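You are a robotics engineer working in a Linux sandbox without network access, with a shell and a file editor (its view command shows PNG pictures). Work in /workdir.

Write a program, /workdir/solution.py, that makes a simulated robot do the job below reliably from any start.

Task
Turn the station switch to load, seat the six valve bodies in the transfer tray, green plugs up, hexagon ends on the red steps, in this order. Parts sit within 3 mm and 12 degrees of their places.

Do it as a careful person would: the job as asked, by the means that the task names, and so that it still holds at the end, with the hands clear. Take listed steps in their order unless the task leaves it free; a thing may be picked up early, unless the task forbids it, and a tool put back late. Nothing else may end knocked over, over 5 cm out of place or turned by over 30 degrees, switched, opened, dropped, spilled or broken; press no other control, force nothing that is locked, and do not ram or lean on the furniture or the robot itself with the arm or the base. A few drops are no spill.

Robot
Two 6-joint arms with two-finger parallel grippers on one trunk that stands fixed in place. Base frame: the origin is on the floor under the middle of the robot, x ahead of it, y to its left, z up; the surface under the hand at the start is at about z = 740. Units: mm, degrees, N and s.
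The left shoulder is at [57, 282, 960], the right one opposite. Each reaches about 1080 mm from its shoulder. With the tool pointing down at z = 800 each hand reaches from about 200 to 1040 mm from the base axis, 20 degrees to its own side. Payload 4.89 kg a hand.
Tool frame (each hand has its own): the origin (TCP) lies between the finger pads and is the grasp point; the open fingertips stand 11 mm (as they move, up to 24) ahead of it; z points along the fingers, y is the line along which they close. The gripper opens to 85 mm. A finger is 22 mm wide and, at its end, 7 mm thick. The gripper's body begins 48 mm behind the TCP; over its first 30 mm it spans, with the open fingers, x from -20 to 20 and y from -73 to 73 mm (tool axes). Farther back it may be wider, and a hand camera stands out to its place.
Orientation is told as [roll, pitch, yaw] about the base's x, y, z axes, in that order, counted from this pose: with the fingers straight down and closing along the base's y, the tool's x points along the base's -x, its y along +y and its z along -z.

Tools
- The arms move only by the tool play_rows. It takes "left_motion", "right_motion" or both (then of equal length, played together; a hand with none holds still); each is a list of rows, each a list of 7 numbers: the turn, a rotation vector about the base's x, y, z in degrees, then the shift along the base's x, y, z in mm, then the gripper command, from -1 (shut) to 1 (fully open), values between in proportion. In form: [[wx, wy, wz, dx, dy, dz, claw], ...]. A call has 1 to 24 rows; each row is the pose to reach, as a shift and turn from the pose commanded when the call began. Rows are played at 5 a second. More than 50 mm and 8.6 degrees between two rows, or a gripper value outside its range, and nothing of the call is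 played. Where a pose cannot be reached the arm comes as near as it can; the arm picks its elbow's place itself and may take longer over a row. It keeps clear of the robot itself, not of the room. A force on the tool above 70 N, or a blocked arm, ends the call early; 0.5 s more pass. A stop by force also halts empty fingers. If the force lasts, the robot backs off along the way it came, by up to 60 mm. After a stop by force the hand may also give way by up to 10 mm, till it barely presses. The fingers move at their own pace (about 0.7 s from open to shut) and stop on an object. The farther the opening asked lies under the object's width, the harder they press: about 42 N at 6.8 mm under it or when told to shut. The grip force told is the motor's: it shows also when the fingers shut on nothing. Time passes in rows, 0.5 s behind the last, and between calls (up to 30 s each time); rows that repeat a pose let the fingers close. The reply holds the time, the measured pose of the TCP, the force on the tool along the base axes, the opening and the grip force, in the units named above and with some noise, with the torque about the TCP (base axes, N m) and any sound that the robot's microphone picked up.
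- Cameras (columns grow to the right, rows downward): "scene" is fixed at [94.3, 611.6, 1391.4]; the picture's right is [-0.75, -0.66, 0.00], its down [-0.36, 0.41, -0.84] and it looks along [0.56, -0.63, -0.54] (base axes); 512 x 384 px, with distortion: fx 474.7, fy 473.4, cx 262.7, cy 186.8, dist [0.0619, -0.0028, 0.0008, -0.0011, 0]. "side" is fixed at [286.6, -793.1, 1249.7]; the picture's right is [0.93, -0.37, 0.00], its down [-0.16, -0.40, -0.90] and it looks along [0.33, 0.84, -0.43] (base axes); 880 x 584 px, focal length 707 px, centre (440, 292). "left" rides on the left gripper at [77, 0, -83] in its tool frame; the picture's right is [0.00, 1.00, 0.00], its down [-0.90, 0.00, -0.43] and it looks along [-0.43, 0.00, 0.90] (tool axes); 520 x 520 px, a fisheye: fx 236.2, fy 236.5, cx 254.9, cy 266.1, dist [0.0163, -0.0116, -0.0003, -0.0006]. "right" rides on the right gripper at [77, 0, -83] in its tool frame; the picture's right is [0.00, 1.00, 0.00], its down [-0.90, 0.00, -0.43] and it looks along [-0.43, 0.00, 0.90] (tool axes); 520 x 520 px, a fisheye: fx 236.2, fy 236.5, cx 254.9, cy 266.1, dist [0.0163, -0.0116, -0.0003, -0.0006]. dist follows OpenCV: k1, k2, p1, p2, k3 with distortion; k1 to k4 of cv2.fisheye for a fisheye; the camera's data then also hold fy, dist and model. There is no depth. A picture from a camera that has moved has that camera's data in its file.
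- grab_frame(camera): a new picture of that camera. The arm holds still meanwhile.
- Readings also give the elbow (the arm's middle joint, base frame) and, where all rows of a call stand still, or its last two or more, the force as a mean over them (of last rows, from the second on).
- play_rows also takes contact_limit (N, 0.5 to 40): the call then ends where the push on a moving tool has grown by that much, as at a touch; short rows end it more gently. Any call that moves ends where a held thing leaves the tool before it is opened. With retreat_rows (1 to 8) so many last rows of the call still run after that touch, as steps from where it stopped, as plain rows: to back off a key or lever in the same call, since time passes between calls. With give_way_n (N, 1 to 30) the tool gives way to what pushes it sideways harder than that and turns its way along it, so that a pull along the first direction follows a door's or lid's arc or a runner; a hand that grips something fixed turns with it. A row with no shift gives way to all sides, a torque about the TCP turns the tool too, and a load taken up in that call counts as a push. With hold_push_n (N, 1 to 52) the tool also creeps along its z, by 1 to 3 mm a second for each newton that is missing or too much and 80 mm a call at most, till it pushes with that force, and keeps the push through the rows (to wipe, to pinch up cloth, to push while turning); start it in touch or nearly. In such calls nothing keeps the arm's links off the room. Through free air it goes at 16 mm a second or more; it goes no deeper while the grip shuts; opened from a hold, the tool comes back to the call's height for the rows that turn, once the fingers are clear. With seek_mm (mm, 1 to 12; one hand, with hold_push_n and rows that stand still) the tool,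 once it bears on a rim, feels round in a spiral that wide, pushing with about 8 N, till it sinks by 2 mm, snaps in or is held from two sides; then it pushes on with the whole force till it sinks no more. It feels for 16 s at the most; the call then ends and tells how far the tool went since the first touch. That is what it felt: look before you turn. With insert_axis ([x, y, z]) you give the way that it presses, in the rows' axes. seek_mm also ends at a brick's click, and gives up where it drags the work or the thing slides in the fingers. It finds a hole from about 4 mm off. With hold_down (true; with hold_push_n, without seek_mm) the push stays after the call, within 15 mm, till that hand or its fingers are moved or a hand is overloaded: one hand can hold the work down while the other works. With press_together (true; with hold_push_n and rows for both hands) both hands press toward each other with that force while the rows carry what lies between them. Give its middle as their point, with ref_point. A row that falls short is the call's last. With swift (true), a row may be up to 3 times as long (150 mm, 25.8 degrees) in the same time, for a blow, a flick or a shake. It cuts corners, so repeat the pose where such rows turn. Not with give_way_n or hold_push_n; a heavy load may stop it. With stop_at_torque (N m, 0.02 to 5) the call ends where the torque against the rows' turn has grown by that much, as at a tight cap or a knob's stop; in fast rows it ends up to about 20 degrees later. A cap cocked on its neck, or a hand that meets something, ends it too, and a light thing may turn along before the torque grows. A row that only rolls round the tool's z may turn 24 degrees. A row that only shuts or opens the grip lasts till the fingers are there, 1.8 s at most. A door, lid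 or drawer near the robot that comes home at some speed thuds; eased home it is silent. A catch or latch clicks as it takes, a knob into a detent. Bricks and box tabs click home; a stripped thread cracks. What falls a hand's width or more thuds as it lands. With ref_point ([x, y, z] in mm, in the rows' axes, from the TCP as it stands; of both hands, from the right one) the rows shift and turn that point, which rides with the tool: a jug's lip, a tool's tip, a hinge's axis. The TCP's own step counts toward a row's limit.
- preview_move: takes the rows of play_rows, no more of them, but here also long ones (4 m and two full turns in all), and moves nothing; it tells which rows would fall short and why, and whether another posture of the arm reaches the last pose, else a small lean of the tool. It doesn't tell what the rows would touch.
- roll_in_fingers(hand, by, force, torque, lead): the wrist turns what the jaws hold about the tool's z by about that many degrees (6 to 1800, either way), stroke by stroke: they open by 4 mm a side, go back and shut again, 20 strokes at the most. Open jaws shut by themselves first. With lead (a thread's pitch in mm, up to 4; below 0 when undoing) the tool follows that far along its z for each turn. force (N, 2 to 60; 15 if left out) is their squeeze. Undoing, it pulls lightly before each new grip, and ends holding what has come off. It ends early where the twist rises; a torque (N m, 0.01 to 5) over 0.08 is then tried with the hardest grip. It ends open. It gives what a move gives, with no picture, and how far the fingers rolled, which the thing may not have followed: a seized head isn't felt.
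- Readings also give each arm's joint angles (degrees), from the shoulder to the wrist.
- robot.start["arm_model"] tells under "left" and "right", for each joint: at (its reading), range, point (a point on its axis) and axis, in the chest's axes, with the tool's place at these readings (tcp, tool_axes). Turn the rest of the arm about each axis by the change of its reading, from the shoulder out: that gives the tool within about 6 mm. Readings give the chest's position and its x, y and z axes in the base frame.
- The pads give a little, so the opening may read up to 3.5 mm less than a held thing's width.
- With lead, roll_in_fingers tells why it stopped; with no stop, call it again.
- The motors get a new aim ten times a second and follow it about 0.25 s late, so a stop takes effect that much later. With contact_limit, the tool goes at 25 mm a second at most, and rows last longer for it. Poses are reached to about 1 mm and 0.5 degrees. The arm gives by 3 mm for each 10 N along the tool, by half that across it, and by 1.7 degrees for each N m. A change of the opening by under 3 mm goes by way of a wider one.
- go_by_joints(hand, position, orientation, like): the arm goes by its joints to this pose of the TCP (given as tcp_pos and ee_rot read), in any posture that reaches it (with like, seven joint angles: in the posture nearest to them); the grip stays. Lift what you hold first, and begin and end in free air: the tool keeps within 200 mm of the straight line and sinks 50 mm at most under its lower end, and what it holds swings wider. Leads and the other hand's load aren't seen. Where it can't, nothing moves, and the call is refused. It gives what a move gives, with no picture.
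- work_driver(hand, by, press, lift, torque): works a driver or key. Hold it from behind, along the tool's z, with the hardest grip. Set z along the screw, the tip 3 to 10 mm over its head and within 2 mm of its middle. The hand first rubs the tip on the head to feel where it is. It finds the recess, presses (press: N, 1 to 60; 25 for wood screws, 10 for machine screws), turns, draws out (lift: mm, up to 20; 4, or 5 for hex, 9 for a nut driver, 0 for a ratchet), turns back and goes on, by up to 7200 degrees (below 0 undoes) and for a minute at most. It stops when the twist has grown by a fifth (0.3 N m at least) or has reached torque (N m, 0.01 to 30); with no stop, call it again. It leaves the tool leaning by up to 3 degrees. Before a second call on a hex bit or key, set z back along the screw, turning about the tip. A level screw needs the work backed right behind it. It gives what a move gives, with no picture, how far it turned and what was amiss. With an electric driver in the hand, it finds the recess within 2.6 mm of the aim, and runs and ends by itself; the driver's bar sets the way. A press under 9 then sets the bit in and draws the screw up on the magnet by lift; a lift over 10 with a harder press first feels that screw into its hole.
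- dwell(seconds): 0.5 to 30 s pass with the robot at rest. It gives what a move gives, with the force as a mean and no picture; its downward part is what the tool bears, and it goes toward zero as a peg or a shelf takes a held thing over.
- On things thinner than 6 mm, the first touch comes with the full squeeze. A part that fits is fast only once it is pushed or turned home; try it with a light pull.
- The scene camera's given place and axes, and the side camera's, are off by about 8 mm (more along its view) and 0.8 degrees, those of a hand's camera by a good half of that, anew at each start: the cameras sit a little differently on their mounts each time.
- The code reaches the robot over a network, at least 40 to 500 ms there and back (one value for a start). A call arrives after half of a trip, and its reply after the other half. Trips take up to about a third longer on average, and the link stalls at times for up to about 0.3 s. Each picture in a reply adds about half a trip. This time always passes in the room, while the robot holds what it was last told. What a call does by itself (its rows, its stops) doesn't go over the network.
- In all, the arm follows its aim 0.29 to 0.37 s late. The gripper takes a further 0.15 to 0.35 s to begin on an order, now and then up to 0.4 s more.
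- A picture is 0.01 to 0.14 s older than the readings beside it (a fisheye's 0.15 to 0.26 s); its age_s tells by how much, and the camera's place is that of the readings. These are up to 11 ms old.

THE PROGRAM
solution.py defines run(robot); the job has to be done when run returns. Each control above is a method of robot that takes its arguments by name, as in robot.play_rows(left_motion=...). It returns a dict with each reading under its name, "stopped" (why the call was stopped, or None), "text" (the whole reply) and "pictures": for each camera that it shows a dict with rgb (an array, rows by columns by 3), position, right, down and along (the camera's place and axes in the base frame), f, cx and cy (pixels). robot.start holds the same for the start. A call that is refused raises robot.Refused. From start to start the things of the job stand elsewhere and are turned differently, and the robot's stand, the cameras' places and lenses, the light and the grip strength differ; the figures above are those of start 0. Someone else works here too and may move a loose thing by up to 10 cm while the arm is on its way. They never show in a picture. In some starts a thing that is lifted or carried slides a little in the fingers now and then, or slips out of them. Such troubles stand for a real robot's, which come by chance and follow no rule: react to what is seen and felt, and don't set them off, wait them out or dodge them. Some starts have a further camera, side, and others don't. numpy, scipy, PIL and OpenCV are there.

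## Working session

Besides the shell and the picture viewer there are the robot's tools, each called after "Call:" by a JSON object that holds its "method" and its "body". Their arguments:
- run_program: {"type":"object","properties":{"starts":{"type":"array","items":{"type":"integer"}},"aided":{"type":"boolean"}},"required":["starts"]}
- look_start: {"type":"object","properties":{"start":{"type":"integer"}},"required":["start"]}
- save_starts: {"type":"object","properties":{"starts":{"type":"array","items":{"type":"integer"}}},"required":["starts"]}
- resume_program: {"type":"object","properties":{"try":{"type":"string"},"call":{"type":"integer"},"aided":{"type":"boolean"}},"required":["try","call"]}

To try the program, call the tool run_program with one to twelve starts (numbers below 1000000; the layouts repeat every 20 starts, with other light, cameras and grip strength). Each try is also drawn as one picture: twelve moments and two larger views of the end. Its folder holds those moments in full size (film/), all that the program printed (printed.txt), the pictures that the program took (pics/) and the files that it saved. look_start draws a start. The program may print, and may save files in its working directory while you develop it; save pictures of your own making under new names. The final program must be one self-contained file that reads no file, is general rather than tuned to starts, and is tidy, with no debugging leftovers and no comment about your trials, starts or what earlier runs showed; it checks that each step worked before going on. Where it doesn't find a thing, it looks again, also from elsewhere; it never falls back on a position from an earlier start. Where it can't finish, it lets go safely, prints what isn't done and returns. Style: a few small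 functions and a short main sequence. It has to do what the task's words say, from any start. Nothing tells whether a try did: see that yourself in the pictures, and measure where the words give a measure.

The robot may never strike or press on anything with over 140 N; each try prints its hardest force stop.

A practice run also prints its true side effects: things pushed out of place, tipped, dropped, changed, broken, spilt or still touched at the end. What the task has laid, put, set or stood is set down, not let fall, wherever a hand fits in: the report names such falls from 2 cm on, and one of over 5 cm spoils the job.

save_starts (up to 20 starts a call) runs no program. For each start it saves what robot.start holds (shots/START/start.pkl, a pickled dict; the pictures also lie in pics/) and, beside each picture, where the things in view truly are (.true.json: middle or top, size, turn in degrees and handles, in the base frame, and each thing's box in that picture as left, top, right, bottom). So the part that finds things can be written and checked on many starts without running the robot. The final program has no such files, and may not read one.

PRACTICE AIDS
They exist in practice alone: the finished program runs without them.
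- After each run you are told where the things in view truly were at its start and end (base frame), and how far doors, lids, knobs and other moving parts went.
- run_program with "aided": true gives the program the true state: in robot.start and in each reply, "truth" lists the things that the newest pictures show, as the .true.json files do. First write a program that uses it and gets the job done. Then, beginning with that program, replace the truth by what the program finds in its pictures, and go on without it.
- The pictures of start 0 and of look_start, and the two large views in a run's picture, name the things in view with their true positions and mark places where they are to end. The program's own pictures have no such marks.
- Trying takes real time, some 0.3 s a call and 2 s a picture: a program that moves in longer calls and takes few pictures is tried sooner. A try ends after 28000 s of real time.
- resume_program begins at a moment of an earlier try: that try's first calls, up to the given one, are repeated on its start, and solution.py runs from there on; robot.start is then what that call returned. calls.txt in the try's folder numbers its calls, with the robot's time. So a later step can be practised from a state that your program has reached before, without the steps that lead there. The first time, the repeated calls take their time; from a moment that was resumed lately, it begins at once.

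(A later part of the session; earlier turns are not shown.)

Call:
{"method": "run_program", "body": {"starts": [2,6,7,8,9,11], "aided": true}}

```text
start 2: the program ran to its end; ended at 1207 s after 528 calls; force stops 0; side effects: none; picture: runs/014_start2/film.png
truly, at the start (base frame, mm): station switch middle [788.0, 385.0, 806.0], turned to -40.0 degrees (shut -40.0, open 40.0); transfer tray middle [623.0, 244.0, 751.0], turned 138.0 degrees; plugged valve body middle [780.0, -148.0, 769.0], turned -55.0 degrees; plugged valve body middle [703.0, 4.0, 769.0], turned -4.0 degrees; plugged valve body middle [680.0, -122.0, 769.0], turned -149.0 degrees; plugged valve body middle [620.0, -282.0, 769.0], turned 15.0 degrees; plugged valve body middle [874.0, -230.0, 769.0], turned 139.0 degrees; plugged valve body middle [922.0, -84.0, 769.0], turned -75.0 degrees
truly, at the end (base frame, mm): station switch middle [788.0, 385.0, 806.0], turned to 40.0 degrees (shut -40.0, open 40.0); transfer tray middle [623.0, 244.0, 751.0], turned 138.0 degrees; plugged valve body middle [704.0, 220.0, 779.0], turned -132.0 degrees; plugged valve body middle [540.0, 269.0, 779.0], turned 48.0 degrees; plugged valve body middle [590.0, 322.0, 779.0], turned -132.0 degrees; plugged valve body middle [648.0, 272.0, 779.0], turned -132.0 degrees; plugged valve body middle [598.0, 217.0, 779.0], turned 48.0 degrees; plugged valve body middle [656.0, 165.0, 779.0], turned 49.0 degrees
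truly, parts that move: station switch turns from -40 (shut) to 40 (open) degrees: -40 at the start, -40 to 40 on the way, 40 at the end
Looking again: dropped on purpose
Looking again: dropped on purpose
Looking again: the valve slipped out of the fingers
Trying again: the valve cannot be put where it was meant to go
Looking again: things do not lie as they did
Looking again: dropped on purpose
Looking again: the valve slipped out of the fingers
Looking again: dropped on purpose
Looking again: the valve slipped out of the fingers
Done: the switch is at LOAD and all six valves are seated.

start 6: the program ran to its end; ended at 651 s after 342 calls; force stops 0; side effects: none; picture: runs/014_start6/film.png
truly, at the start (base frame, mm): station switch middle [738.0, 285.0, 806.0], turned to -40.0 degrees (shut -40.0, open 40.0); transfer tray middle [775.0, 66.0, 751.0], turned -12.0 degrees; plugged valve body middle [652.0, -199.0, 769.0], turned 159.0 degrees; plugged valve body middle [539.0, -394.0, 769.0], turned -166.0 degrees; plugged valve body middle [637.0, -324.0, 769.0], turned 120.0 degrees; plugged valve body middle [766.0, -239.0, 769.0], turned 15.0 degrees; plugged valve body middle [833.0, -146.0, 769.0], turned -85.0 degrees; plugged valve body middle [868.0, -261.0, 769.0], turned -77.0 degrees
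truly, at the end (base frame, mm): station switch middle [738.0, 285.0, 806.0], turned to 40.0 degrees (shut -40.0, open 40.0); transfer tray middle [775.0, 66.0, 751.0], turned -12.0 degrees; plugged valve body middle [856.0, 87.0, 779.0], turned -102.0 degrees; plugged valve body middle [782.0, 102.0, 779.0], turned -102.0 degrees; plugged valve body middle [767.0, 30.0, 779.0], turned 78.0 degrees; plugged valve body middle [694.0, 45.0, 779.0], turned 79.0 degrees; plugged valve body middle [842.0, 15.0, 779.0], turned 78.0 degrees; plugged valve body middle [708.0, 117.0, 779.0], turned -101.0 degrees
truly, parts that move: station switch turns from -40 (shut) to 40 (open) degrees: -40 at the start, -40 to 40 on the way, 40 at the end
Looking again: dropped on purpose
Trying again: there is no clear way for the hand
Trying again: there is no clear way for the hand
Looking again: dropped on purpose
Looking again: dropped on purpose
Done: the switch is at LOAD and all six valves are seated.

start 7: the program ran to its end; ended at 1057 s after 511 calls; force stops 0; side effects: none; picture: runs/014_start7/film.png
truly, at the start (base frame, mm): station switch middle [688.0, 285.0, 806.0], turned to -40.0 degrees (shut -40.0, open 40.0); transfer tray middle [548.0, -3.0, 751.0], turned -10.0 degrees; plugged valve body middle [824.0, -441.0, 769.0], turned 129.0 degrees; plugged valve body middle [530.0, -161.0, 769.0], turned -129.0 degrees; plugged valve body middle [599.0, -268.0, 769.0], turned 4.0 degrees; plugged valve body middle [889.0, -345.0, 769.0], turned 175.0 degrees; plugged valve body middle [797.0, -107.0, 769.0], turned 132.0 degrees; plugged valve body middle [801.0, -253.0, 769.0], turned 107.0 degrees
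truly, at the end (base frame, mm): station switch middle [688.0, 285.0, 806.0], turned to 40.0 degrees (shut -40.0, open 40.0); transfer tray middle [548.0, -3.0, 751.0], turned -10.0 degrees; plugged valve body middle [616.0, -52.0, 779.0], turned 80.0 degrees; plugged valve body middle [553.0, 34.0, 779.0], turned -100.0 degrees; plugged valve body middle [457.0, 40.0, 775.0], turned -178.0 degrees; plugged valve body middle [467.0, -26.0, 779.0], turned 81.0 degrees; plugged valve body middle [540.0, -39.0, 779.0], turned 81.0 degrees; plugged valve body middle [629.0, 20.0, 779.0], turned -101.0 degrees
truly, parts that move: station switch turns from -40 (shut) to 40 (open) degrees: -40 at the start, -40 to 40 on the way, 40 at the end
Looking again: dropped on purpose
Looking again: dropped on purpose
Looking again: dropped on purpose
Looking again: things do not lie as they did
Looking again: dropped on purpose
Looking again: dropped on purpose
Not done: the other valves were not found or cannot be gripped; 5 of 6 valves are seated.

start 8: the program ran to its end; ended at 145 s after 65 calls; force stops 0; side effects: none; picture: runs/014_start8/film.png
truly, at the start (base frame, mm): station switch middle [738.0, 285.0, 806.0], turned to -40.0 degrees (shut -40.0, open 40.0); transfer tray middle [731.0, 43.0, 751.0], turned -12.0 degrees; plugged valve body middle [706.0, -213.0, 769.0], turned 143.0 degrees; plugged valve body middle [602.0, -130.0, 769.0], turned 38.0 degrees; plugged valve body middle [754.0, -336.0, 769.0], turned -109.0 degrees; plugged valve body middle [670.0, -429.0, 769.0], turned -59.0 degrees; plugged valve body middle [842.0, -207.0, 769.0], turned 104.0 degrees; plugged valve body middle [1005.0, -345.0, 769.0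], turned 57.0 degrees
truly, at the end (base frame, mm): station switch middle [738.0, 285.0, 806.0], turned to 40.0 degrees (shut -40.0, open 40.0); transfer tray middle [731.0, 43.0, 751.0], turned -12.0 degrees; plugged valve body middle [706.0, -213.0, 769.0], turned 143.0 degrees; plugged valve body middle [602.0, -130.0, 769.0], turned 38.0 degrees; plugged valve body middle [754.0, -336.0, 769.0], turned -109.0 degrees; plugged valve body middle [670.0, -429.0, 769.0], turned -59.0 degrees; plugged valve body middle [842.0, -207.0, 769.0], turned 104.0 degrees; plugged valve body middle [1005.0, -345.0, 769.0], turned 57.0 degrees
truly, parts that move: station switch turns from -40 (shut) to 40 (open) degrees: -40 at the start, -40 to 40 on the way, 40 at the end
Not done: the switch could not be turned to LOAD; 0 of 6 valves are seated.

start 9: the program ran to its end; ended at 738 s after 368 calls; force stops 0; side effects: none; picture: runs/014_start9/film.png
truly, at the start (base frame, mm): station switch middle [688.0, 285.0, 806.0], turned to -40.0 degrees (shut -40.0, open 40.0); transfer tray middle [703.0, 57.0, 751.0], turned 169.0 degrees; plugged valve body middle [598.0, -236.0, 769.0], turned 41.0 degrees; plugged valve body middle [508.0, 28.0, 769.0], turned 14.0 degrees; plugged valve body middle [843.0, -255.0, 769.0], turned 104.0 degrees; plugged valve body middle [790.0, -166.0, 769.0], turned -155.0 degrees; plugged valve body middle [463.0, -110.0, 769.0], turned 90.0 degrees; plugged valve body middle [883.0, -345.0, 769.0], turned 6.0 degrees
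truly, at the end (base frame, mm): station switch middle [688.0, 285.0, 806.0], turned to 40.0 degrees (shut -40.0, open 40.0); transfer tray middle [703.0, 57.0, 751.0], turned 169.0 degrees; plugged valve body middle [634.0, 106.0, 779.0], turned -101.0 degrees; plugged valve body middle [771.0, 6.0, 779.0], turned 78.0 degrees; plugged valve body middle [710.0, 92.0, 779.0], turned -100.0 degrees; plugged valve body middle [785.0, 78.0, 779.0], turned -101.0 degrees; plugged valve body middle [622.0, 34.0, 779.0], turned 79.0 degrees; plugged valve body middle [696.0, 21.0, 779.0], turned 79.0 degrees
truly, parts that move: station switch turns from -40 (shut) to 40 (open) degrees: -40 at the start, -40 to 40 on the way, 40 at the end
Looking again: dropped on purpose
Looking again: dropped on purpose
Looking again: dropped on purpose
Looking again: dropped on purpose
Looking again: dropped on purpose
Done: the switch is at LOAD and all six valves are seated.

start 11: the program ran to its end; ended at 92 s after 44 calls; force stops 0; side effects: none; picture: runs/014_start11/film.png
truly, at the start (base frame, mm): station switch middle [638.0, 335.0, 806.0], turned to -40.0 degrees (shut -40.0, open 40.0); transfer tray middle [670.0, 104.0, 751.0], turned 4.0 degrees; plugged valve body middle [468.0, 65.0, 769.0], turned -98.0 degrees; plugged valve body middle [821.0, -294.0, 769.0], turned 144.0 degrees; plugged valve body middle [511.0, -32.0, 769.0], turned -151.0 degrees; plugged valve body middle [519.0, -259.0, 769.0], turned 33.0 degrees; plugged valve body middle [693.0, -63.0, 769.0], turned -18.0 degrees; plugged valve body middle [678.0, -229.0, 769.0], turned -72.0 degrees
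truly, at the end (base frame, mm): station switch middle [638.0, 335.0, 806.0], turned to -40.0 degrees (shut -40.0, open 40.0); transfer tray middle [670.0, 104.0, 751.0], turned 4.0 degrees; plugged valve body middle [468.0, 65.0, 769.0], turned -98.0 degrees; plugged valve body middle [821.0, -294.0, 769.0], turned 144.0 degrees; plugged valve body middle [511.0, -32.0, 769.0], turned -151.0 degrees; plugged valve body middle [519.0, -259.0, 769.0], turned 33.0 degrees; plugged valve body middle [693.0, -63.0, 769.0], turned -18.0 degrees; plugged valve body middle [678.0, -229.0, 769.0], turned -72.0 degrees
truly, parts that move: station switch turns from -40 (shut) to 40 (open) degrees: -40 at the start, -40 to -40 on the way, -40 at the end
Not done: the pictures of the tray do not agree; 0 of 6 valves are seated.
```

```bash
cd /workdir && ls && ls runs 2>/dev/null | tail -30; cat mk.sh; cat dev/sum.sh; wc -l src/*.py
```

```text
dev
m.png
m2.png
m_scene0.png
m_scene1.png
m_side0.png
m_side1.png
mk.sh
pics
runs
shots
solution.py
src
start0
summ.py
z1.png
z2.png
002_start0
003_start0
004_start10
005_start0
006_start0
007_start0
008_start0
009_start0
010_start10
011_start1
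011_start13
011_start2
011_start3
012_start2
012_start4
012_start5
012_start6
013_start10
014_start11
014_start2
014_start6
014_start7
014_start8
014_start9
#!/bin/sh
cd /workdir; if [ "$1" = final ]; then cat src/*.py > solution.py; else cat src/*.py dev/log.py > solution.py; fi; python3 -c "import solution" && wc -l solution.py
#!/bin/sh
# troubles and searches of the runs that match
for d in /workdir/runs/$1*; do echo "== ${d##*/}"; grep -E "${2:-any_valve|TROUBLE|DROP|stopped|HELDUP|NONE}" $d/log.txt | grep -vE "on purpose|slipped out" | sed 's/any_valve_near//; s/play_rows//; s/; the commanded pose[^[]*//; s/cpu.*//; s/ each .*//; s/^\[[0-9]*s /[/; s/  */ /g; s/stopped in row//; s/the held thing left the tool/SLIP/; s/ F \[.*//' | cut -c1-${3:-150}; done
  149 src/a_shapes.py
  307 src/b_vision.py
  217 src/c_arms.py
  398 src/d_job.py
 1071 total
```

```bash
cd /workdir && cat src/a_shapes.py src/b_vision.py
```

```text
"""Turn the station switch to LOAD, then seat the six valve bodies in the transfer tray.

Everything is found with the hand cameras, by fitting the outlines of known shapes to colour edges.
Poses are 4 x 4 matrices; units are mm, degrees and N.
"""
import contextlib
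import functools
import itertools
from collections import namedtuple

import cv2
import numpy as np
from scipy.spatial import ConvexHull
from scipy.spatial.transform import Rotation

inv = np.linalg.inv
norm = np.linalg.norm


class Trouble(Exception):
    """A step did not work out."""


# ---------------------------------------------------------------- poses

def shift(x=0.0, y=0.0, z=0.0):
    pose = np.eye(4)
    pose[:3, 3] = x, y, z
    return pose


def turn(x=0.0, y=0.0, z=0.0):
    pose = np.eye(4)
    pose[:3, :3] = cv2.Rodrigues(np.radians([x, y, z]))[0]
    return pose


def nudged(pose, step):
    """The pose shifted by step[:3] and turned about its own origin by step[3:], along the outer axes."""
    moved = turn(*step[3:]) @ pose
    moved[:3, 3] = pose[:3, 3] + step[:3]
    return moved


def step_between(start, end):
    spin = Rotation.from_matrix(end[:3, :3] @ start[:3, :3].T).as_rotvec(degrees=True)
    return np.r_[end[:3, 3] - start[:3, 3], spin]


def alike(a, b, mm, degrees):
    step = step_between(a, b)
    return norm(step[:3]) < mm and norm(step[3:]) < degrees


def placed(pose, points):
    return points @ pose[:3, :3].T + pose[:3, 3]


def unit(vectors):
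    return vectors / (norm(vectors, axis=-1, keepdims=True) + 1e-12)


def apart(a, b):
    return norm(a[:2, 3] - b[:2, 3])


# ---------------------------------------------------------------- shapes, each a set of convex parts

def box(xs, ys, zs):
    return np.array(list(itertools.product(xs, ys, zs)), float)


def rings(*profile, corners=16):
    """Points on circles about the x axis, from (x, radius) pairs."""
    angles = np.arange(corners) * 2 * np.pi / corners
    return np.array([(x, r * np.cos(a), r * np.sin(a)) for x, r in profile for a in angles])


def post(x, y, *profile):
    """Like rings, about an upright axis through (x, y)."""
    return rings(*profile, corners=12)[:, [1, 2, 0]] + [x, y, 0]


def slab(half_width, *corners):
    """A polygon of (y, z) corners drawn out along x, as points along its rim."""
    rim = [np.linspace(a, b, 1 + int(norm(np.subtract(a, b)) / 9), endpoint=False)
           for a, b in zip(corners, corners[1:] + corners[:1])]
    return np.array([(x, y, z) for y, z in np.vstack(rim) for x in (-half_width, 0, half_width)])


TABLE = 740.0
DOWN = turn(y=180)

# Valve: origin in the middle of the bore, x from the hexagon to the round end, z towards the plug.
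PLUG = post(6.1, 0, (34.3, 8.3), (37.1, 8.3), (37.9, 7.5))
STEM = post(6.1, 0, (10, 8.4), (34.3, 8.4))
BARREL = rings((-13.8, 14), (-10.8, 17.8), (-3.2, 20.3), (26.6, 20.6), corners=20)
HEXAGON = np.vstack([rings((-26.6, 17.5)), rings((-25.1, 20.7), (-13.8, 20.7), corners=6)])
VALVE = {"brass": [HEXAGON, BARREL, STEM, PLUG], "green": [PLUG]}
VALVE_BULK = [rings((-27, 21.5), (0, 21.5), (27, 21.5), corners=12), post(6.1, 0, (20, 9), (38, 9))]
UPRIGHT = shift(z=21)

# Tray: origin on the table. A seat is the pose of a valve in its pocket, hexagon outwards on the red step.
SEATS = [turn(z=row) @ shift(x, -36.6, 31) @ turn(z=90) for row in (0, 180) for x in (-75.8, 0, 75.8)]
STEPS = {"step": [placed(seat, box((-27.8, -12.9), (-21.8, 21.8), (-21, -19.5))) for seat in SEATS]}
TRAY = {**STEPS, "green": [placed(seat, PLUG) for seat in SEATS]}
POCKET_MOUTHS = [placed(seat, box((-27.8, 27.8), (-21.8, 21.8), [-12.3])) for seat in SEATS]
TRAY_BULK = [box((-122, 122), (-80, 80), (0, 10)), box((-118, 118), (-70, 70), (0, 19))]

# Switch box: origin on the table under the knob. On its face x runs down the slope and z into the box.
FACE = shift(z=56) @ turn(y=-32) @ DOWN
RUN_LAMP, LOAD_LAMP = (placed(FACE, post(0, y, (0, 7.2), (-2, 7.2))) for y in (58, -58))
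STRIPE = placed(FACE, box((-125, 40), (83.5, 90), [0]))
BOX_AT_RUN = {"green": [RUN_LAMP], "red": [STRIPE]}
BOX_AT_LOAD = {"brass": [LOAD_LAMP], "red": [STRIPE]}
BOX_BULK = [np.vstack([placed(FACE, box((-132, 47), (-93, 93), [0])), box((-40, 112), (-93, 93), [0])])]
KNOB_BULK = [placed(FACE, post(0, 0, (0, 24), (-25, 24)))]
RUN_ANGLE, LOAD_ANGLE = -40, 40

# Instruction board: origin in the middle of its lower edge. On its sheet x runs upwards and y to the left.
SHEET = turn(y=-63)
BOARD = {"brass": [placed(SHEET @ shift(up, -right), box((-17, 17), (-13, 13), [0]))
                   for up in (45.3, 92.6) for right in (52, 100.4, 148.3)]
         + [placed(SHEET @ shift(up, left) @ turn(z=-29), box((-35, 35), (-12, 12), [0]))
            for up, left in ((72.4, 53.5), (83.4, 99.1), (92.6, 146.4))]}
BOARD_PRINT = [placed(SHEET, box((18, 300), (-212, 212), [0]))]
BOARD_BULK = [np.vstack([placed(SHEET, box((0, 300), (-212, 212), [0])), box([195], (-212, 212), [0])])]

# Hand, in the tool's frame.
HAND_BODY = [slab(20, (-20, -47), (20, -47), (40, -80), (-40, -80)),
             slab(38, (-38, -95), (38, -95), (38, -190), (-38, -190)),
             box((-56, -32), (-18, 0, 18), (-80, -100, -120)),
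             np.array([(x, y, z) for x, z in ((66, -88), (78, -83), (90, -78), (100, -100), (77, -112), (55, -112))
                       for y in (-14, 0, 14)], float)]


def fingertip(opening):
    """How far the fingertips stand ahead of the grasp point."""
    return np.interp(opening, [9, 42, 62.5, 85], [24, 22.2, 18.4, 11])


@functools.lru_cache
def fingers(opening):
    y, z = opening / 2, fingertip(opening)
    pad = slab(11, (y, z), (y + 7.5, z), (y + 13, z - 7), (y + 13, z - 38), (y, z - 38))
    links = slab(15, (y, z - 38), (y + 13, z - 38), (y + 32, z - 43), (72, -76), (60, -86), (8, -70))
    return [part * [1, side, 1] for part in (pad, links) for side in (1, -1)]


# ---------------------------------------------------------------- pictures

ON_TABLE = np.array([30, 30, 0, 0, 0, 30.0])  # how far a fit may move a pose: x, y, z and the turns about them
ANYHOW = np.array([30, 30, 8, 15, 15, 30.0])
IN_GRIP = np.array([8, 0, 4, 0, 20, 0.0])
NEARLY = np.array([1, 1, 0, 0, 0, 0.5])
ON_MOUNT = np.array([5, 5, 5, 1, 1, 1.0])

INSET = {"brass": 0.35, "green": 0.15}  # pixels by which a colour ends short of its thing's outline

CLEARLY, PASSABLY = 0.74, 0.45  # how well a fitted valve explains its pictures

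Found = namedtuple("Found", "score pose")


def colour_edges(strength, floor):
    """Where a colour is, and the points of its outline to a fraction of a pixel."""
    level = strength - np.maximum(0.5 * cv2.dilate(strength, np.ones((5, 5), np.uint8)), floor)
    points = []
    for a, b, (du, dv) in ((level[:, :-1], level[:, 1:], (1, 0)), (level[:-1], level[1:], (0, 1))):
        v, u = np.nonzero((a > 0) != (b > 0))
        part = a[v, u] / (a[v, u] - b[v, u])
        points.append(np.c_[u + part * du, v + part * dv])
    return level > 0, np.vstack(points)


def without_holes(mask, largest):
    _, labels, stats, _ = cv2.connectedComponentsWithStats((~mask).astype(np.uint8), connectivity=4)
    return mask | (stats[labels, cv2.CC_STAT_AREA] < largest)


def outline_gap(rays, parts):
    """The angle by which each ray misses the nearest convex part, negative inside; in the camera's frame."""
    gaps = []
    for points in parts:
        ahead = unit(points.sum(0))
        mirror = unit(ahead + [0, 0, 1])
        flat = (points - 2 * np.outer(points @ mirror, mirror))[:, :2] / (points @ ahead)[:, None]
        order = cv2.convexHull(flat.astype(np.float32), returnPoints=False)[:, 0]
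        gaps.append((unit(np.cross(points[np.roll(order, -1)], points[order])) @ rays.T).max(0))
    return np.min(gaps, 0)


class View:
    """One picture of a hand's fisheye camera, taken apart into colours."""

    def __init__(self, hand, picture):
        self.hand, self.lens, self.tool = hand, picture, hand.pose
        self.rays = self.rays_at(np.dstack(np.indices(picture["rgb"].shape[:2])[::-1]))
        self.hidden = self.covered(self.tool, fingers(round(hand.opening)) + HAND_BODY[:1], 3) | (self.rays[..., 2] < 0.49)
        self.masks, self.edges = {"hidden": self.hidden}, {}
        red, green, blue = cv2.split(cv2.GaussianBlur(picture["rgb"].astype(np.float32), (0, 0), 0.6))
        for colour, strength, floor in (("brass", green - blue, 6 + 0.12 * green),
                                        ("green", np.minimum(green - red, 2.5 * (green - blue)), 14 + 0.2 * green),
                                        ("red", red + blue - 2 * green, 25)):
            mask, points = colour_edges(strength, floor)
            self.masks[colour] = without_holes(mask, 1200)
            inner = cv2.erode(self.masks[colour].astype(np.uint8), np.ones((3, 3))) > 0
            if colour == "red":
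                inner |= cv2.dilate(self.masks["brass"].astype(np.uint8), np.ones((5, 5))) > 0
            spots = tuple(np.round(points).astype(int).T[::-1])
            self.edges[colour] = self.rays_at(points[~(self.hidden | inner)[spots]])
        self.masks["step"], self.edges["step"] = self.masks["red"], self.edges["red"]

    @property
    def camera(self):
        return self.tool @ self.hand.mount

    def bend(self, angle):
        return 1 + angle ** 2 * np.polyval(self.lens["dist"][::-1], angle ** 2)

    def rays_at(self, pixels):
        flat = (pixels - np.array([self.lens["cx"], self.lens["cy"]])) / [self.lens["f"], self.lens["fy"]]
        angle = bent = np.minimum(norm(flat, axis=-1, keepdims=True), 1.3)
        for _ in range(3):
            angle = bent / self.bend(angle)
        return np.concatenate([unit(flat) * np.sin(angle), np.cos(angle)], -1)

    def shows(self, colour, points):
        """Whether the picture has this colour at these points of the room."""
        ray = unit(placed(inv(self.camera), points))
        angle = np.minimum(np.arccos(ray[..., 2:]), 1.3)
        flat = unit(ray[..., :2]) * angle * self.bend(angle)
        pixels = np.round(flat * [self.lens["f"], self.lens["fy"]] + [self.lens["cx"], self.lens["cy"]]).astype(int)
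        u, v = np.moveaxis(np.clip(pixels, 0, np.array(self.hidden.shape[::-1]) - 1), -1, 0)
        return self.masks[colour][v, u]

    def range_to(self, pose):
        return norm(pose[:3, 3] - self.camera[:3, 3])

    def commands(self, valve):
        """Whether a valve at this pose would be in plain sight."""
        return self.shows("hidden", placed(valve, VALVE_BULK[0])).mean() < 0.25 and self.range_to(valve) < 600

    def gap(self, rays, pose, parts):
        """Pixels from these rays to the outline of the parts at this pose."""
        local = inv(self.camera) @ pose
        return self.lens["f"] * outline_gap(rays, [placed(local, part) for part in parts])

    def covered(self, pose, parts, margin):
        points = placed(pose, np.vstack(parts))
        mask = self.around(self.rays, points.mean(0), 20 + norm(points - points.mean(0), axis=1).max())
        mask[mask] = self.gap(self.rays[mask], pose, parts) < margin
        return mask

    def hit(self, rays, height):
        """Where rays come down to this height."""
        camera = self.camera
        rays = rays @ camera[:3, :3].T
        return camera[:3, 3] + rays * ((height - camera[2, 3]) / np.minimum(rays[..., 2], -0.05))[..., None]

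    def around(self, rays, point, radius):
        """Which rays pass within this radius of a point."""
        local = placed(inv(self.camera), point)
        return rays @ local > (np.sqrt(local @ local - radius ** 2) if norm(local) > radius else -np.inf)

    def blobs(self, colour):
        _, _, stats, centres = cv2.connectedComponentsWithStats(self.masks[colour].astype(np.uint8))
        return self.rays_at(centres[1:][stats[1:, cv2.CC_STAT_AREA] >= 5])


# ---------------------------------------------------------------- fitting shapes to pictures

def solve(misses, slack, reach):
    """The step, of about the size of slack, that brings most misses to zero; far misses count less and less."""
    free = np.nonzero(slack)[0]
    step = np.zeros(len(slack))
    for scale in np.geomspace(reach, 0.9, 9):
        miss = misses(step)
        slopes = np.array([(misses(step + 0.05 * probe) - miss) / 0.05 for probe in np.eye(len(slack))[free]])
        weighted = slopes / (1 + (miss / scale) ** 2) ** 2
        stiffness = slack[free] ** -2.0
        step[free] -= np.linalg.solve(weighted @ slopes.T + np.diag(stiffness), weighted @ miss + stiffness * step[free])
    return step


def matcher(shape, views, pose, reach):
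    """A function that tells, for any pose of the shape, how far the edges near this pose miss its outline."""
    def gap(view, rays, at, colour):
        miss = view.gap(rays, at, shape[colour]) + INSET.get(colour, 0)
        return np.maximum(miss, view.gap(rays, at, POCKET_MOUTHS)) if colour == "step" else miss

    near = [(view, view.edges[colour][abs(gap(view, view.edges[colour], pose, colour)) < 2.5 * reach], colour)
            for view in views for colour in shape]
    return lambda at: np.concatenate([gap(view, rays, at, colour) for view, rays, colour in near])


def fit(shape, views, pose, slack=ON_TABLE, reach=5, axes=np.eye(4)):
    """The pose near this one at which the shape's outline lies on the pictures' edges; slack is along the axes."""
    misses = matcher(shape, views, pose, reach)
    local = inv(axes) @ pose
    return axes @ nudged(local, solve(lambda step: misses(axes @ nudged(local, step)), slack, reach))


def anchored(view, rays, anchor, attitude, yaws):
    """Poses on the table, one for each ray and yaw, that put a point of the shape on the ray."""
    turned = np.array([shift(z=TABLE) @ turn(z=yaw) @ attitude for yaw in yaws])
    points = turned[:, :3, :3] @ anchor + turned[:, :3, 3]
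    poses = np.tile(turned, (len(rays), 1, 1, 1))
    poses[..., :3, 3] += view.hit(rays, points[0, 2])[:, None] - points
    return poses.reshape(-1, 4, 4)


def overlap(view, shape, poses, scale):
    """For each pose, how many of the shape's parts, scaled about their middles, lie on their colour."""
    total = np.zeros(len(poses))
    for colour, parts in shape.items():
        for part in parts:
            points = part.mean(0) + scale * (part - part.mean(0))[::1 + len(part) // 16]
            total += view.shows(colour, points @ poses[:, :3, :3].transpose(0, 2, 1) + poses[:, None, :3, 3]).mean(1)
    return total


def contrast(view, shape, poses):
    """For each pose, how many of the shape's parts show as patches of their own."""
    return overlap(view, shape, poses, 0.5) - overlap(view, shape, poses, 1.6)


def refit(shape, views, pose, slack):
    """Like fit, with only those parts of the shape that show in all pictures."""
    showing = {colour: [part for part in parts if all(contrast(view, {colour: [part]}, pose[None]) > 0.3 for view in views)]
               for colour, parts in shape.items()}
    showing = {colour: parts for colour, parts in showing.items() if parts}
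    return fit(showing, views, pose, slack, reach=2) if showing else pose


def within_reach(points):
    return (abs(points[..., 0] - 750) < 500) & (abs(points[..., 1]) < 750)


def locate(view, shape, yaws, least):
    """The pose of a thing on the table of which at least so many coloured parts show, or None."""
    poses = np.vstack([anchored(view, view.blobs(colour), part.mean(0), np.eye(4), yaws)
                       for colour, parts in shape.items() for part in parts])
    poses = poses[within_reach(poses[:, :3, 3])]
    if not len(poses):
        return None
    pose = fit(shape, [view], poses[contrast(view, shape, poses).argmax()], reach=3)
    return pose if contrast(view, shape, pose[None])[0] >= least else None


def likeness(view, pose):
    """How well a valve at this pose explains the picture: about 1 if it does, under 0.6 if it hardly does."""
    near = view.around(view.rays, pose[:3, 3], 48) & ~view.hidden
    rays, brass, green = view.rays[near], view.masks["brass"][near], view.masks["green"][near]
    gap = view.gap(rays, pose, VALVE["brass"]) + INSET["brass"]
    plug = view.gap(rays, pose, [PLUG]) < 0
    if (view.camera[:3, 3] - pose[:3, 3]) @ pose[:3, 2] < 0:
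        plug &= view.gap(rays, pose, [HEXAGON, BARREL, STEM]) > 0
    inside, rim = gap < 0, abs(gap) < 2
    whole = np.pi * (26 * view.lens["f"] / view.range_to(pose)) ** 2
    if inside.sum() < 0.3 * whole:
        return 0.0
    wrong_plug = (plug != green)[gap < 2].sum() / max(plug.sum(), 0.05 * whole)
    return brass[inside].mean() - (brass != inside)[rim].mean() - 0.25 * min(wrong_plug, 2)


def best_of(found):
    return max(found, key=lambda one: one.score)


def fit_valve(views, guess, slack=ON_TABLE, axes=np.eye(4)):
    pose = fit(VALVE, views, guess, slack, 1200 / views[0].range_to(guess), axes)
    return Found(np.mean([likeness(view, pose) for view in views]), pose)


def rough_likeness(views, poses):
    return sum(overlap(view, {"brass": [HEXAGON, BARREL, BARREL, STEM]}, poses, 0.95)
               + 0.5 * overlap(view, {"green": [PLUG]}, poses, 0.6) for view in views)


def unlike(poses, scores, count, degrees):
    """The best few poses that are turned differently from each other."""
    chosen = []
    for pose in poses[np.argsort(-scores)]:
        if len(chosen) < count and not any(alike(pose, other, np.inf, degrees) for other in chosen):
            chosen.append(pose)
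    return chosen


def upright_valve_at(view, ray):
    """The best fit of an upright valve on the table whose barrel lies on this ray."""
    yaws = range(0, 360, 15)
    middle = view.hit(ray, TABLE + 21)
    plugs = view.blobs("green")
    poses = np.vstack([anchored(view, ray[None], np.array([5.0, 0, 2]), UPRIGHT, yaws),
                       anchored(view, plugs[view.around(plugs, middle, 50)], PLUG.mean(0), UPRIGHT, yaws)])
    scores = rough_likeness([view], poses) - 0.1 * np.maximum(norm(middle - poses[:, :3, 3], axis=1) - 16, 0)
    return best_of(fit_valve([view], guess) for guess in unlike(poses, scores, 3, 55))


def sunk(poses):
    """How far valves at these poses would reach into the table."""
    heights = poses[..., 2, :3] @ np.vstack(VALVE_BULK).T + poses[..., 2, 3:]
    return np.maximum(TABLE - 2 - heights.min(-1), 0)


def any_valve_near(views, place, others):
    """The best fit of a valve that lies anyhow near this place, clear of the others: many guesses climb uphill."""
    def score(poses):
        astray = np.maximum(norm(poses[:, :2, 3] - place[:2, 3], axis=1) - 35, 0)
        crowded = sum(np.maximum(40 - norm(poses[:, :3, 3] - other[:3, 3], axis=1), 0) for other in others)
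        return rough_likeness(views, poses) - 0.1 * (astray + crowded + sunk(poses))

    def shaken(poses, mm, degrees):
        moved = poses.copy()
        moved[:, :3, :3] = Rotation.from_rotvec(chance.normal(0, degrees, (len(poses), 3)), True).as_matrix() @ poses[:, :3, :3]
        moved[:, :3, 3] += chance.normal(0, mm, (len(poses), 3))
        return moved

    def merit(valve):
        on_outline = abs(misses(valve.pose)) < 1
        return valve.score + on_outline.sum() / (1 + len(on_outline)) - 0.05 * sunk(valve.pose)

    chance = np.random.default_rng(0)
    poses = shaken(np.tile(shift(*place[:2, 3], TABLE + 30), (400, 1, 1)), 10, 180)
    scores = score(poses)
    for mm in np.geomspace(8, 0.7, 70):
        tried = shaken(poses, mm, 3 * mm)
        better = (marks := score(tried)) > scores
        poses[better], scores[better] = tried[better], marks[better]
    misses = matcher(VALVE, views, poses[scores.argmax()], 12)
    best = max((fit_valve(views, guess, ANYHOW) for guess in unlike(poses, scores, 8, 30)), key=merit)
    turned = np.array([best.pose @ turn(z=flip) @ turn(x=roll) for flip in (0, 180) for roll in range(0, 360, 20)])
    return max([best] + [fit_valve(views, guess, ANYHOW) for guess in unlike(turned, score(turned), 8, 30)], key=merit)


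def find_valves(view, blanked):
    """An upright valve fitted to each thick patch of brass in plain sight, outside the blanked pixels."""
    spots = view.hit(view.rays, TABLE + 21)
    mm_per_pixel = norm(spots - view.camera[:3, 3], axis=-1) / view.lens["f"]
    _, patches = cv2.connectedComponents((view.masks["brass"] & ~blanked).astype(np.uint8))
    brass = ~np.isin(patches, np.r_[0, np.unique(patches[~within_reach(spots)])])
    found = []
    for _ in range(12):
        thickness = cv2.distanceTransform(brass.astype(np.uint8), cv2.DIST_L2, 5) * mm_per_pixel
        peak = np.unravel_index(thickness.argmax(), thickness.shape)
        if thickness[peak] < 11:
            break
        brass &= ~view.around(view.rays, spots[peak], 22)
        if view.commands(shift(*spots[peak])):
            valve = upright_valve_at(view, view.rays[peak])
            found.append(valve if valve.score > CLEARLY else Found(0, shift(*spots[peak])))
            brass &= ~view.covered(valve.pose, VALVE["brass"], 1)
    return found
```

```bash
cd /workdir && cat src/c_arms.py
```

```text
# ---------------------------------------------------------------- arms

Posture = namedtuple("Posture", "neutral wrist stretch")
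Grasp = namedtuple("Grasp", "effort width pose")  # pose: the tool's, in the valve's frame

SPREAD = 14  # how much wider than the valve the fingers open


class Hand:
    """One arm with its gripper and camera. The measured pose scatters about the aim, from which moves are counted."""

    def __init__(self, robot, name):
        self.robot, self.name, self.side = robot, name, 1 if name == "left" else -1
        self.shoulder = np.add(robot.start["chest position"], [60, 420 * self.side, 0])
        self.rest = shift(420, 560 * self.side, 1100) @ DOWN
        self.claw, self.load, self.held_width = 1.0, None, 0  # load: the held valve's pose in the tool's frame
        self.read(robot.start)
        self.aim = self.pose
        lens, camera = robot.start["pictures"][name], np.eye(4)
        camera[:3] = np.c_[lens["right"], lens["down"], lens["along"], lens["position"]]
        self.mount = inv(self.pose) @ camera

    def read(self, reply):
        self.pose = shift(*reply[self.name + "_tcp_pos"]) @ DOWN
        self.pose[:3, :3] = Rotation.from_euler("xyz", reply[self.name + "_ee_rot"], degrees=True).as_matrix() @ DOWN[:3, :3]
        self.opening = reply[self.name + "_width"]
        if self.load is not None and self.opening < self.held_width - 8:
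            self.load = None
            raise Trouble("the valve slipped out of the fingers")

    def play(self, steps, **options):
        """Play rows; tells why the arm stopped early, if it did."""
        rows = [[float(value) for value in (*step[3:], *step[:3], self.claw)] for step in steps]
        reply = self.robot.play_rows(**{self.name + "_motion": rows}, **options)
        self.aim = nudged(self.aim, steps[-1])
        try:
            self.read(reply)
        finally:
            error = step_between(self.aim, self.pose)
            lost = reply["stopped"] or "hold_push_n" in options or norm(error) > 6
            self.aim = nudged(self.aim, error * (1 if lost else 0.2))
        return reply["stopped"]

    def follow(self, poses):
        for first in range(0, len(poses), 22):
            batch = poses[first:first + 22]
            if self.play([step_between(self.aim, pose) for pose in batch]) or not alike(self.pose, batch[-1], 12, 4):
                self.read(self.robot.dwell(seconds=1))
                raise Trouble("the arm was held up")

    def slide(self, goal, row=25, **options):
        """Shift straight to the goal's place without turning."""
        step = np.r_[goal[:3, 3] - self.aim[:3, 3], 0, 0, 0]
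        count = min(1 + int(norm(step) / row), 24)
        return self.play([step * n / count for n in range(1, count + 1)], **options)

    def feel(self, goal, row=8, limit=8):
        """Like slide, but slowly, and only until something is touched."""
        return self.slide(goal, row, contact_limit=limit)

    def press(self):
        """Sink until the hand bears lightly on something."""
        self.play([np.zeros(6)] * 15, hold_push_n=4.5, insert_axis=[0, 0, -1])

    def settle(self, goal):
        self.follow(self.glide(self.aim, goal))

    def grip(self, opening):
        claw = float(np.clip((opening - 42.5) / 43, -1, 1))
        if claw != self.claw:
            self.claw = claw
            self.play([np.zeros(6)])

    @property
    def grasp(self):
        return Grasp(0, self.held_width, inv(self.load))

    def release(self):
        self.load = None
        self.grip(self.held_width + SPREAD)

    def look(self):
        self.read(self.robot.dwell(seconds=0.5))
        return View(self, self.robot.grab_frame(camera=self.name)["pictures"][self.name])

    def posture(self, tool):
        """The tool's pose with the last joint at zero, the three wrist joints, and how far the arm is stretched."""
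        axis = unit(tool[:3, 2])
        last = tool[:3, 3] - 242 * axis
        x, y, _ = last - self.shoulder
        pan = np.arctan2(y, x) + self.side * np.arcsin(134 / max(np.hypot(x, y), 150))
        across = np.array([-np.sin(pan), np.cos(pan), 0])
        back = unit(np.cross(across, axis))
        middle = last + 100 * back
        first = middle + 134 * self.side * across
        neutral = np.eye(4)
        neutral[:3] = np.c_[back, np.cross(axis, back), axis, tool[:3, 3]]
        return Posture(neutral, np.array([last, middle, first]), norm(first - self.shoulder))

    def glide(self, start, goal):
        """Poses a row apart, along a straight line, that keep the last joint within its range."""
        rolls = [roll_of(self.posture(pose), pose) for pose in (start, goal)]

        def at(part):
            return self.posture(start + part * (goal - start)).neutral @ turn(z=np.interp(part, [0, 1], rolls))

        probes = [at(part) for part in np.linspace(0, 1, 9)]
        rows = 8 * max(max(norm(step[:3]) / 40, norm(step[3:]) / 7) for step in map(step_between, probes, probes[1:]))
        return [at(part) for part in np.linspace(0, 1, 2 + int(rows))[1:]]

    def room(self, tool, parts, obstacles, floor=TABLE):
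        """The gap between the obstacles and the hand with these fingers and load; negative if out of reach."""
        posture = self.posture(tool)
        if not 250 < posture.stretch < 805 or abs(roll_of(posture, tool)) > 171 or tool[1, 3] * self.side < -380:
            return -np.inf
        points = np.vstack([posture.wrist, placed(tool, np.vstack(HAND_BODY + parts))]).T
        gaps = np.min([points[2] - floor] + [(faces[:, :3] @ points + faces[:, 3:]).max(0) for faces in obstacles], 0)
        return min(gaps[:3].min() - 65, gaps[3:].min())

    def travel_room(self, tool, obstacles):
        load = [] if self.load is None else [placed(self.load, part) for part in VALVE_BULK]
        return self.room(tool, fingers(round(self.opening)) + load, obstacles, floor=TABLE + 65)


def roll_of(posture, tool):
    """The angle of the last joint."""
    along, across, _ = tool[:3, 0] @ posture.neutral[:3, :3]
    return np.degrees(np.arctan2(across, along))


# ---------------------------------------------------------------- the workplace

def faces_of(pose, parts):
    return [np.unique(ConvexHull(part).equations.round(4), axis=0) @ inv(pose) for part in parts]


class Bench:
    """The two hands, and where things were last seen."""

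    def __init__(self, robot):
        self.hands = self.right, self.left = Hand(robot, "right"), Hand(robot, "left")
        self.tray = self.box = self.board = None
        self.seated, self.loose, self.unclear = [], [], []  # valves; of the unclear ones only the place is known
        self.misses = []  # poses of the tool at which picking up went wrong

    @property
    def valves(self):
        return self.seated + self.loose + self.unclear

    def enter(self, valve):
        in_place = any(alike(valve, self.tray @ seat, 2.6, 7) for seat in SEATS)
        (self.seated if in_place else self.loose).append(valve)

    def obstacles(self, without=None):
        things = [(self.tray, TRAY_BULK), (self.box, BOX_BULK + KNOB_BULK), (self.board, BOARD_BULK)]
        things += [(valve, VALVE_BULK) for valve in self.valves if valve is not without]
        return [faces for pose, parts in things if pose is not None for faces in faces_of(pose, parts)]

    def over_tray(self, pose):
        return bool(np.all(abs((inv(self.tray) @ pose)[:2, 3]) < [140, 98]))

    def open_seats(self, without=None):
        """The empty seats; a row that has been begun is filled first."""
        rows = [[self.tray @ seat for seat in row] for row in (SEATS[:3], SEATS[3:])]
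        others = [valve for valve in self.valves if valve is not without]
        rows = [[seat for seat in row if all(apart(seat, other) > 60 for other in others)] for row in rows]
        return min(rows, key=lambda row: len(row) or 4) if len(rows[0]) != len(rows[1]) else rows[0] + rows[1]

    def free_spots(self, without=None):
        """Places on the table with room around them, those near the middle first."""
        spots = np.array([(x, y, TABLE) for x in range(480, 840, 40) for y in range(-440, 300, 40)])
        gaps = np.min([((spots + [0, 0, 10]) @ faces[:, :3].T + faces[:, 3]).max(1) for faces in self.obstacles(without)], 0)
        costs = norm(spots[:, :2] - [620, -60], axis=1) + 8 * np.maximum(110 - gaps, 0)
        return [shift(*spots[n]) for n in np.argsort(costs)[:6] if gaps[n] > 50]

    def go(self, hand, goal):
        """Move the hand to the goal by the lowest way that is clear of everything."""
        obstacles = self.obstacles()
        margin = min(15, hand.travel_room(goal, obstacles) - 2, max(hand.travel_room(hand.pose, obstacles) - 2, -20))
        detours = [[shift(600, y, 1020) @ DOWN] for y in (150 * hand.side, hand.pose[1, 3], goal[1, 3])]
        for via, height in itertools.product([[], *detours, detours[1] + detours[2]], (0, 920, 990, 1070)):
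            ends = [shift(z=max(height - pose[2, 3], 0)) @ pose for pose in (hand.pose, goal)]
            stops = [hand.pose, ends[0], *via, ends[1], goal]
            path = [pose for a, b in zip(stops, stops[1:]) if not np.allclose(a, b) for pose in hand.glide(a, b)]
            if all(hand.travel_room(pose, obstacles) > margin for pose in path):
                return hand.follow(path)
        raise Trouble("there is no clear way for the hand")

    def park(self, hand):
        if not alike(hand.pose, hand.rest, 20, 10):
            self.go(hand, hand.rest)

    def travel(self, hand, goal):
        self.park(self.left if hand is self.right else self.right)
        self.go(hand, goal)

    def look_at(self, hand, place, bearing=0, aside=0):
        """A picture of a place from above or from a little aside, as steep and near as the arm can come."""
        hand.grip(85)
        obstacles = self.obstacles()
        x, y, _ = place[:3, 3] - hand.shoulder
        outward = shift(*place[:2, 3], TABLE) @ turn(z=np.degrees(np.arctan2(y, x)))
        for tilt, distance in sorted(itertools.product(range(0, 50, 8), (150, 190, 230, 300)), key=lambda c: 3 * c[0] + c[1]):
            tool = outward @ turn(y=-tilt) @ turn(z=bearing) @ DOWN @ shift(-50, aside, -distance)
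            if hand.travel_room(tool, obstacles) > 15:
                self.travel(hand, tool)
                return hand.look()
        raise Trouble("a place cannot be looked at from close by")

    def overviews(self, hand):
        """Pictures of the table from one high place after another."""
        hand.grip(85)
        for x, y, tilt in ((620, 170, 10), (740, 350, 15), (720, 0, 20), (520, 380, 0), (520, 0, 0), (640, -200, 15)):
            self.travel(hand, shift(x, y * hand.side, 1070) @ turn(y=-tilt) @ DOWN)
            yield hand.look()
```

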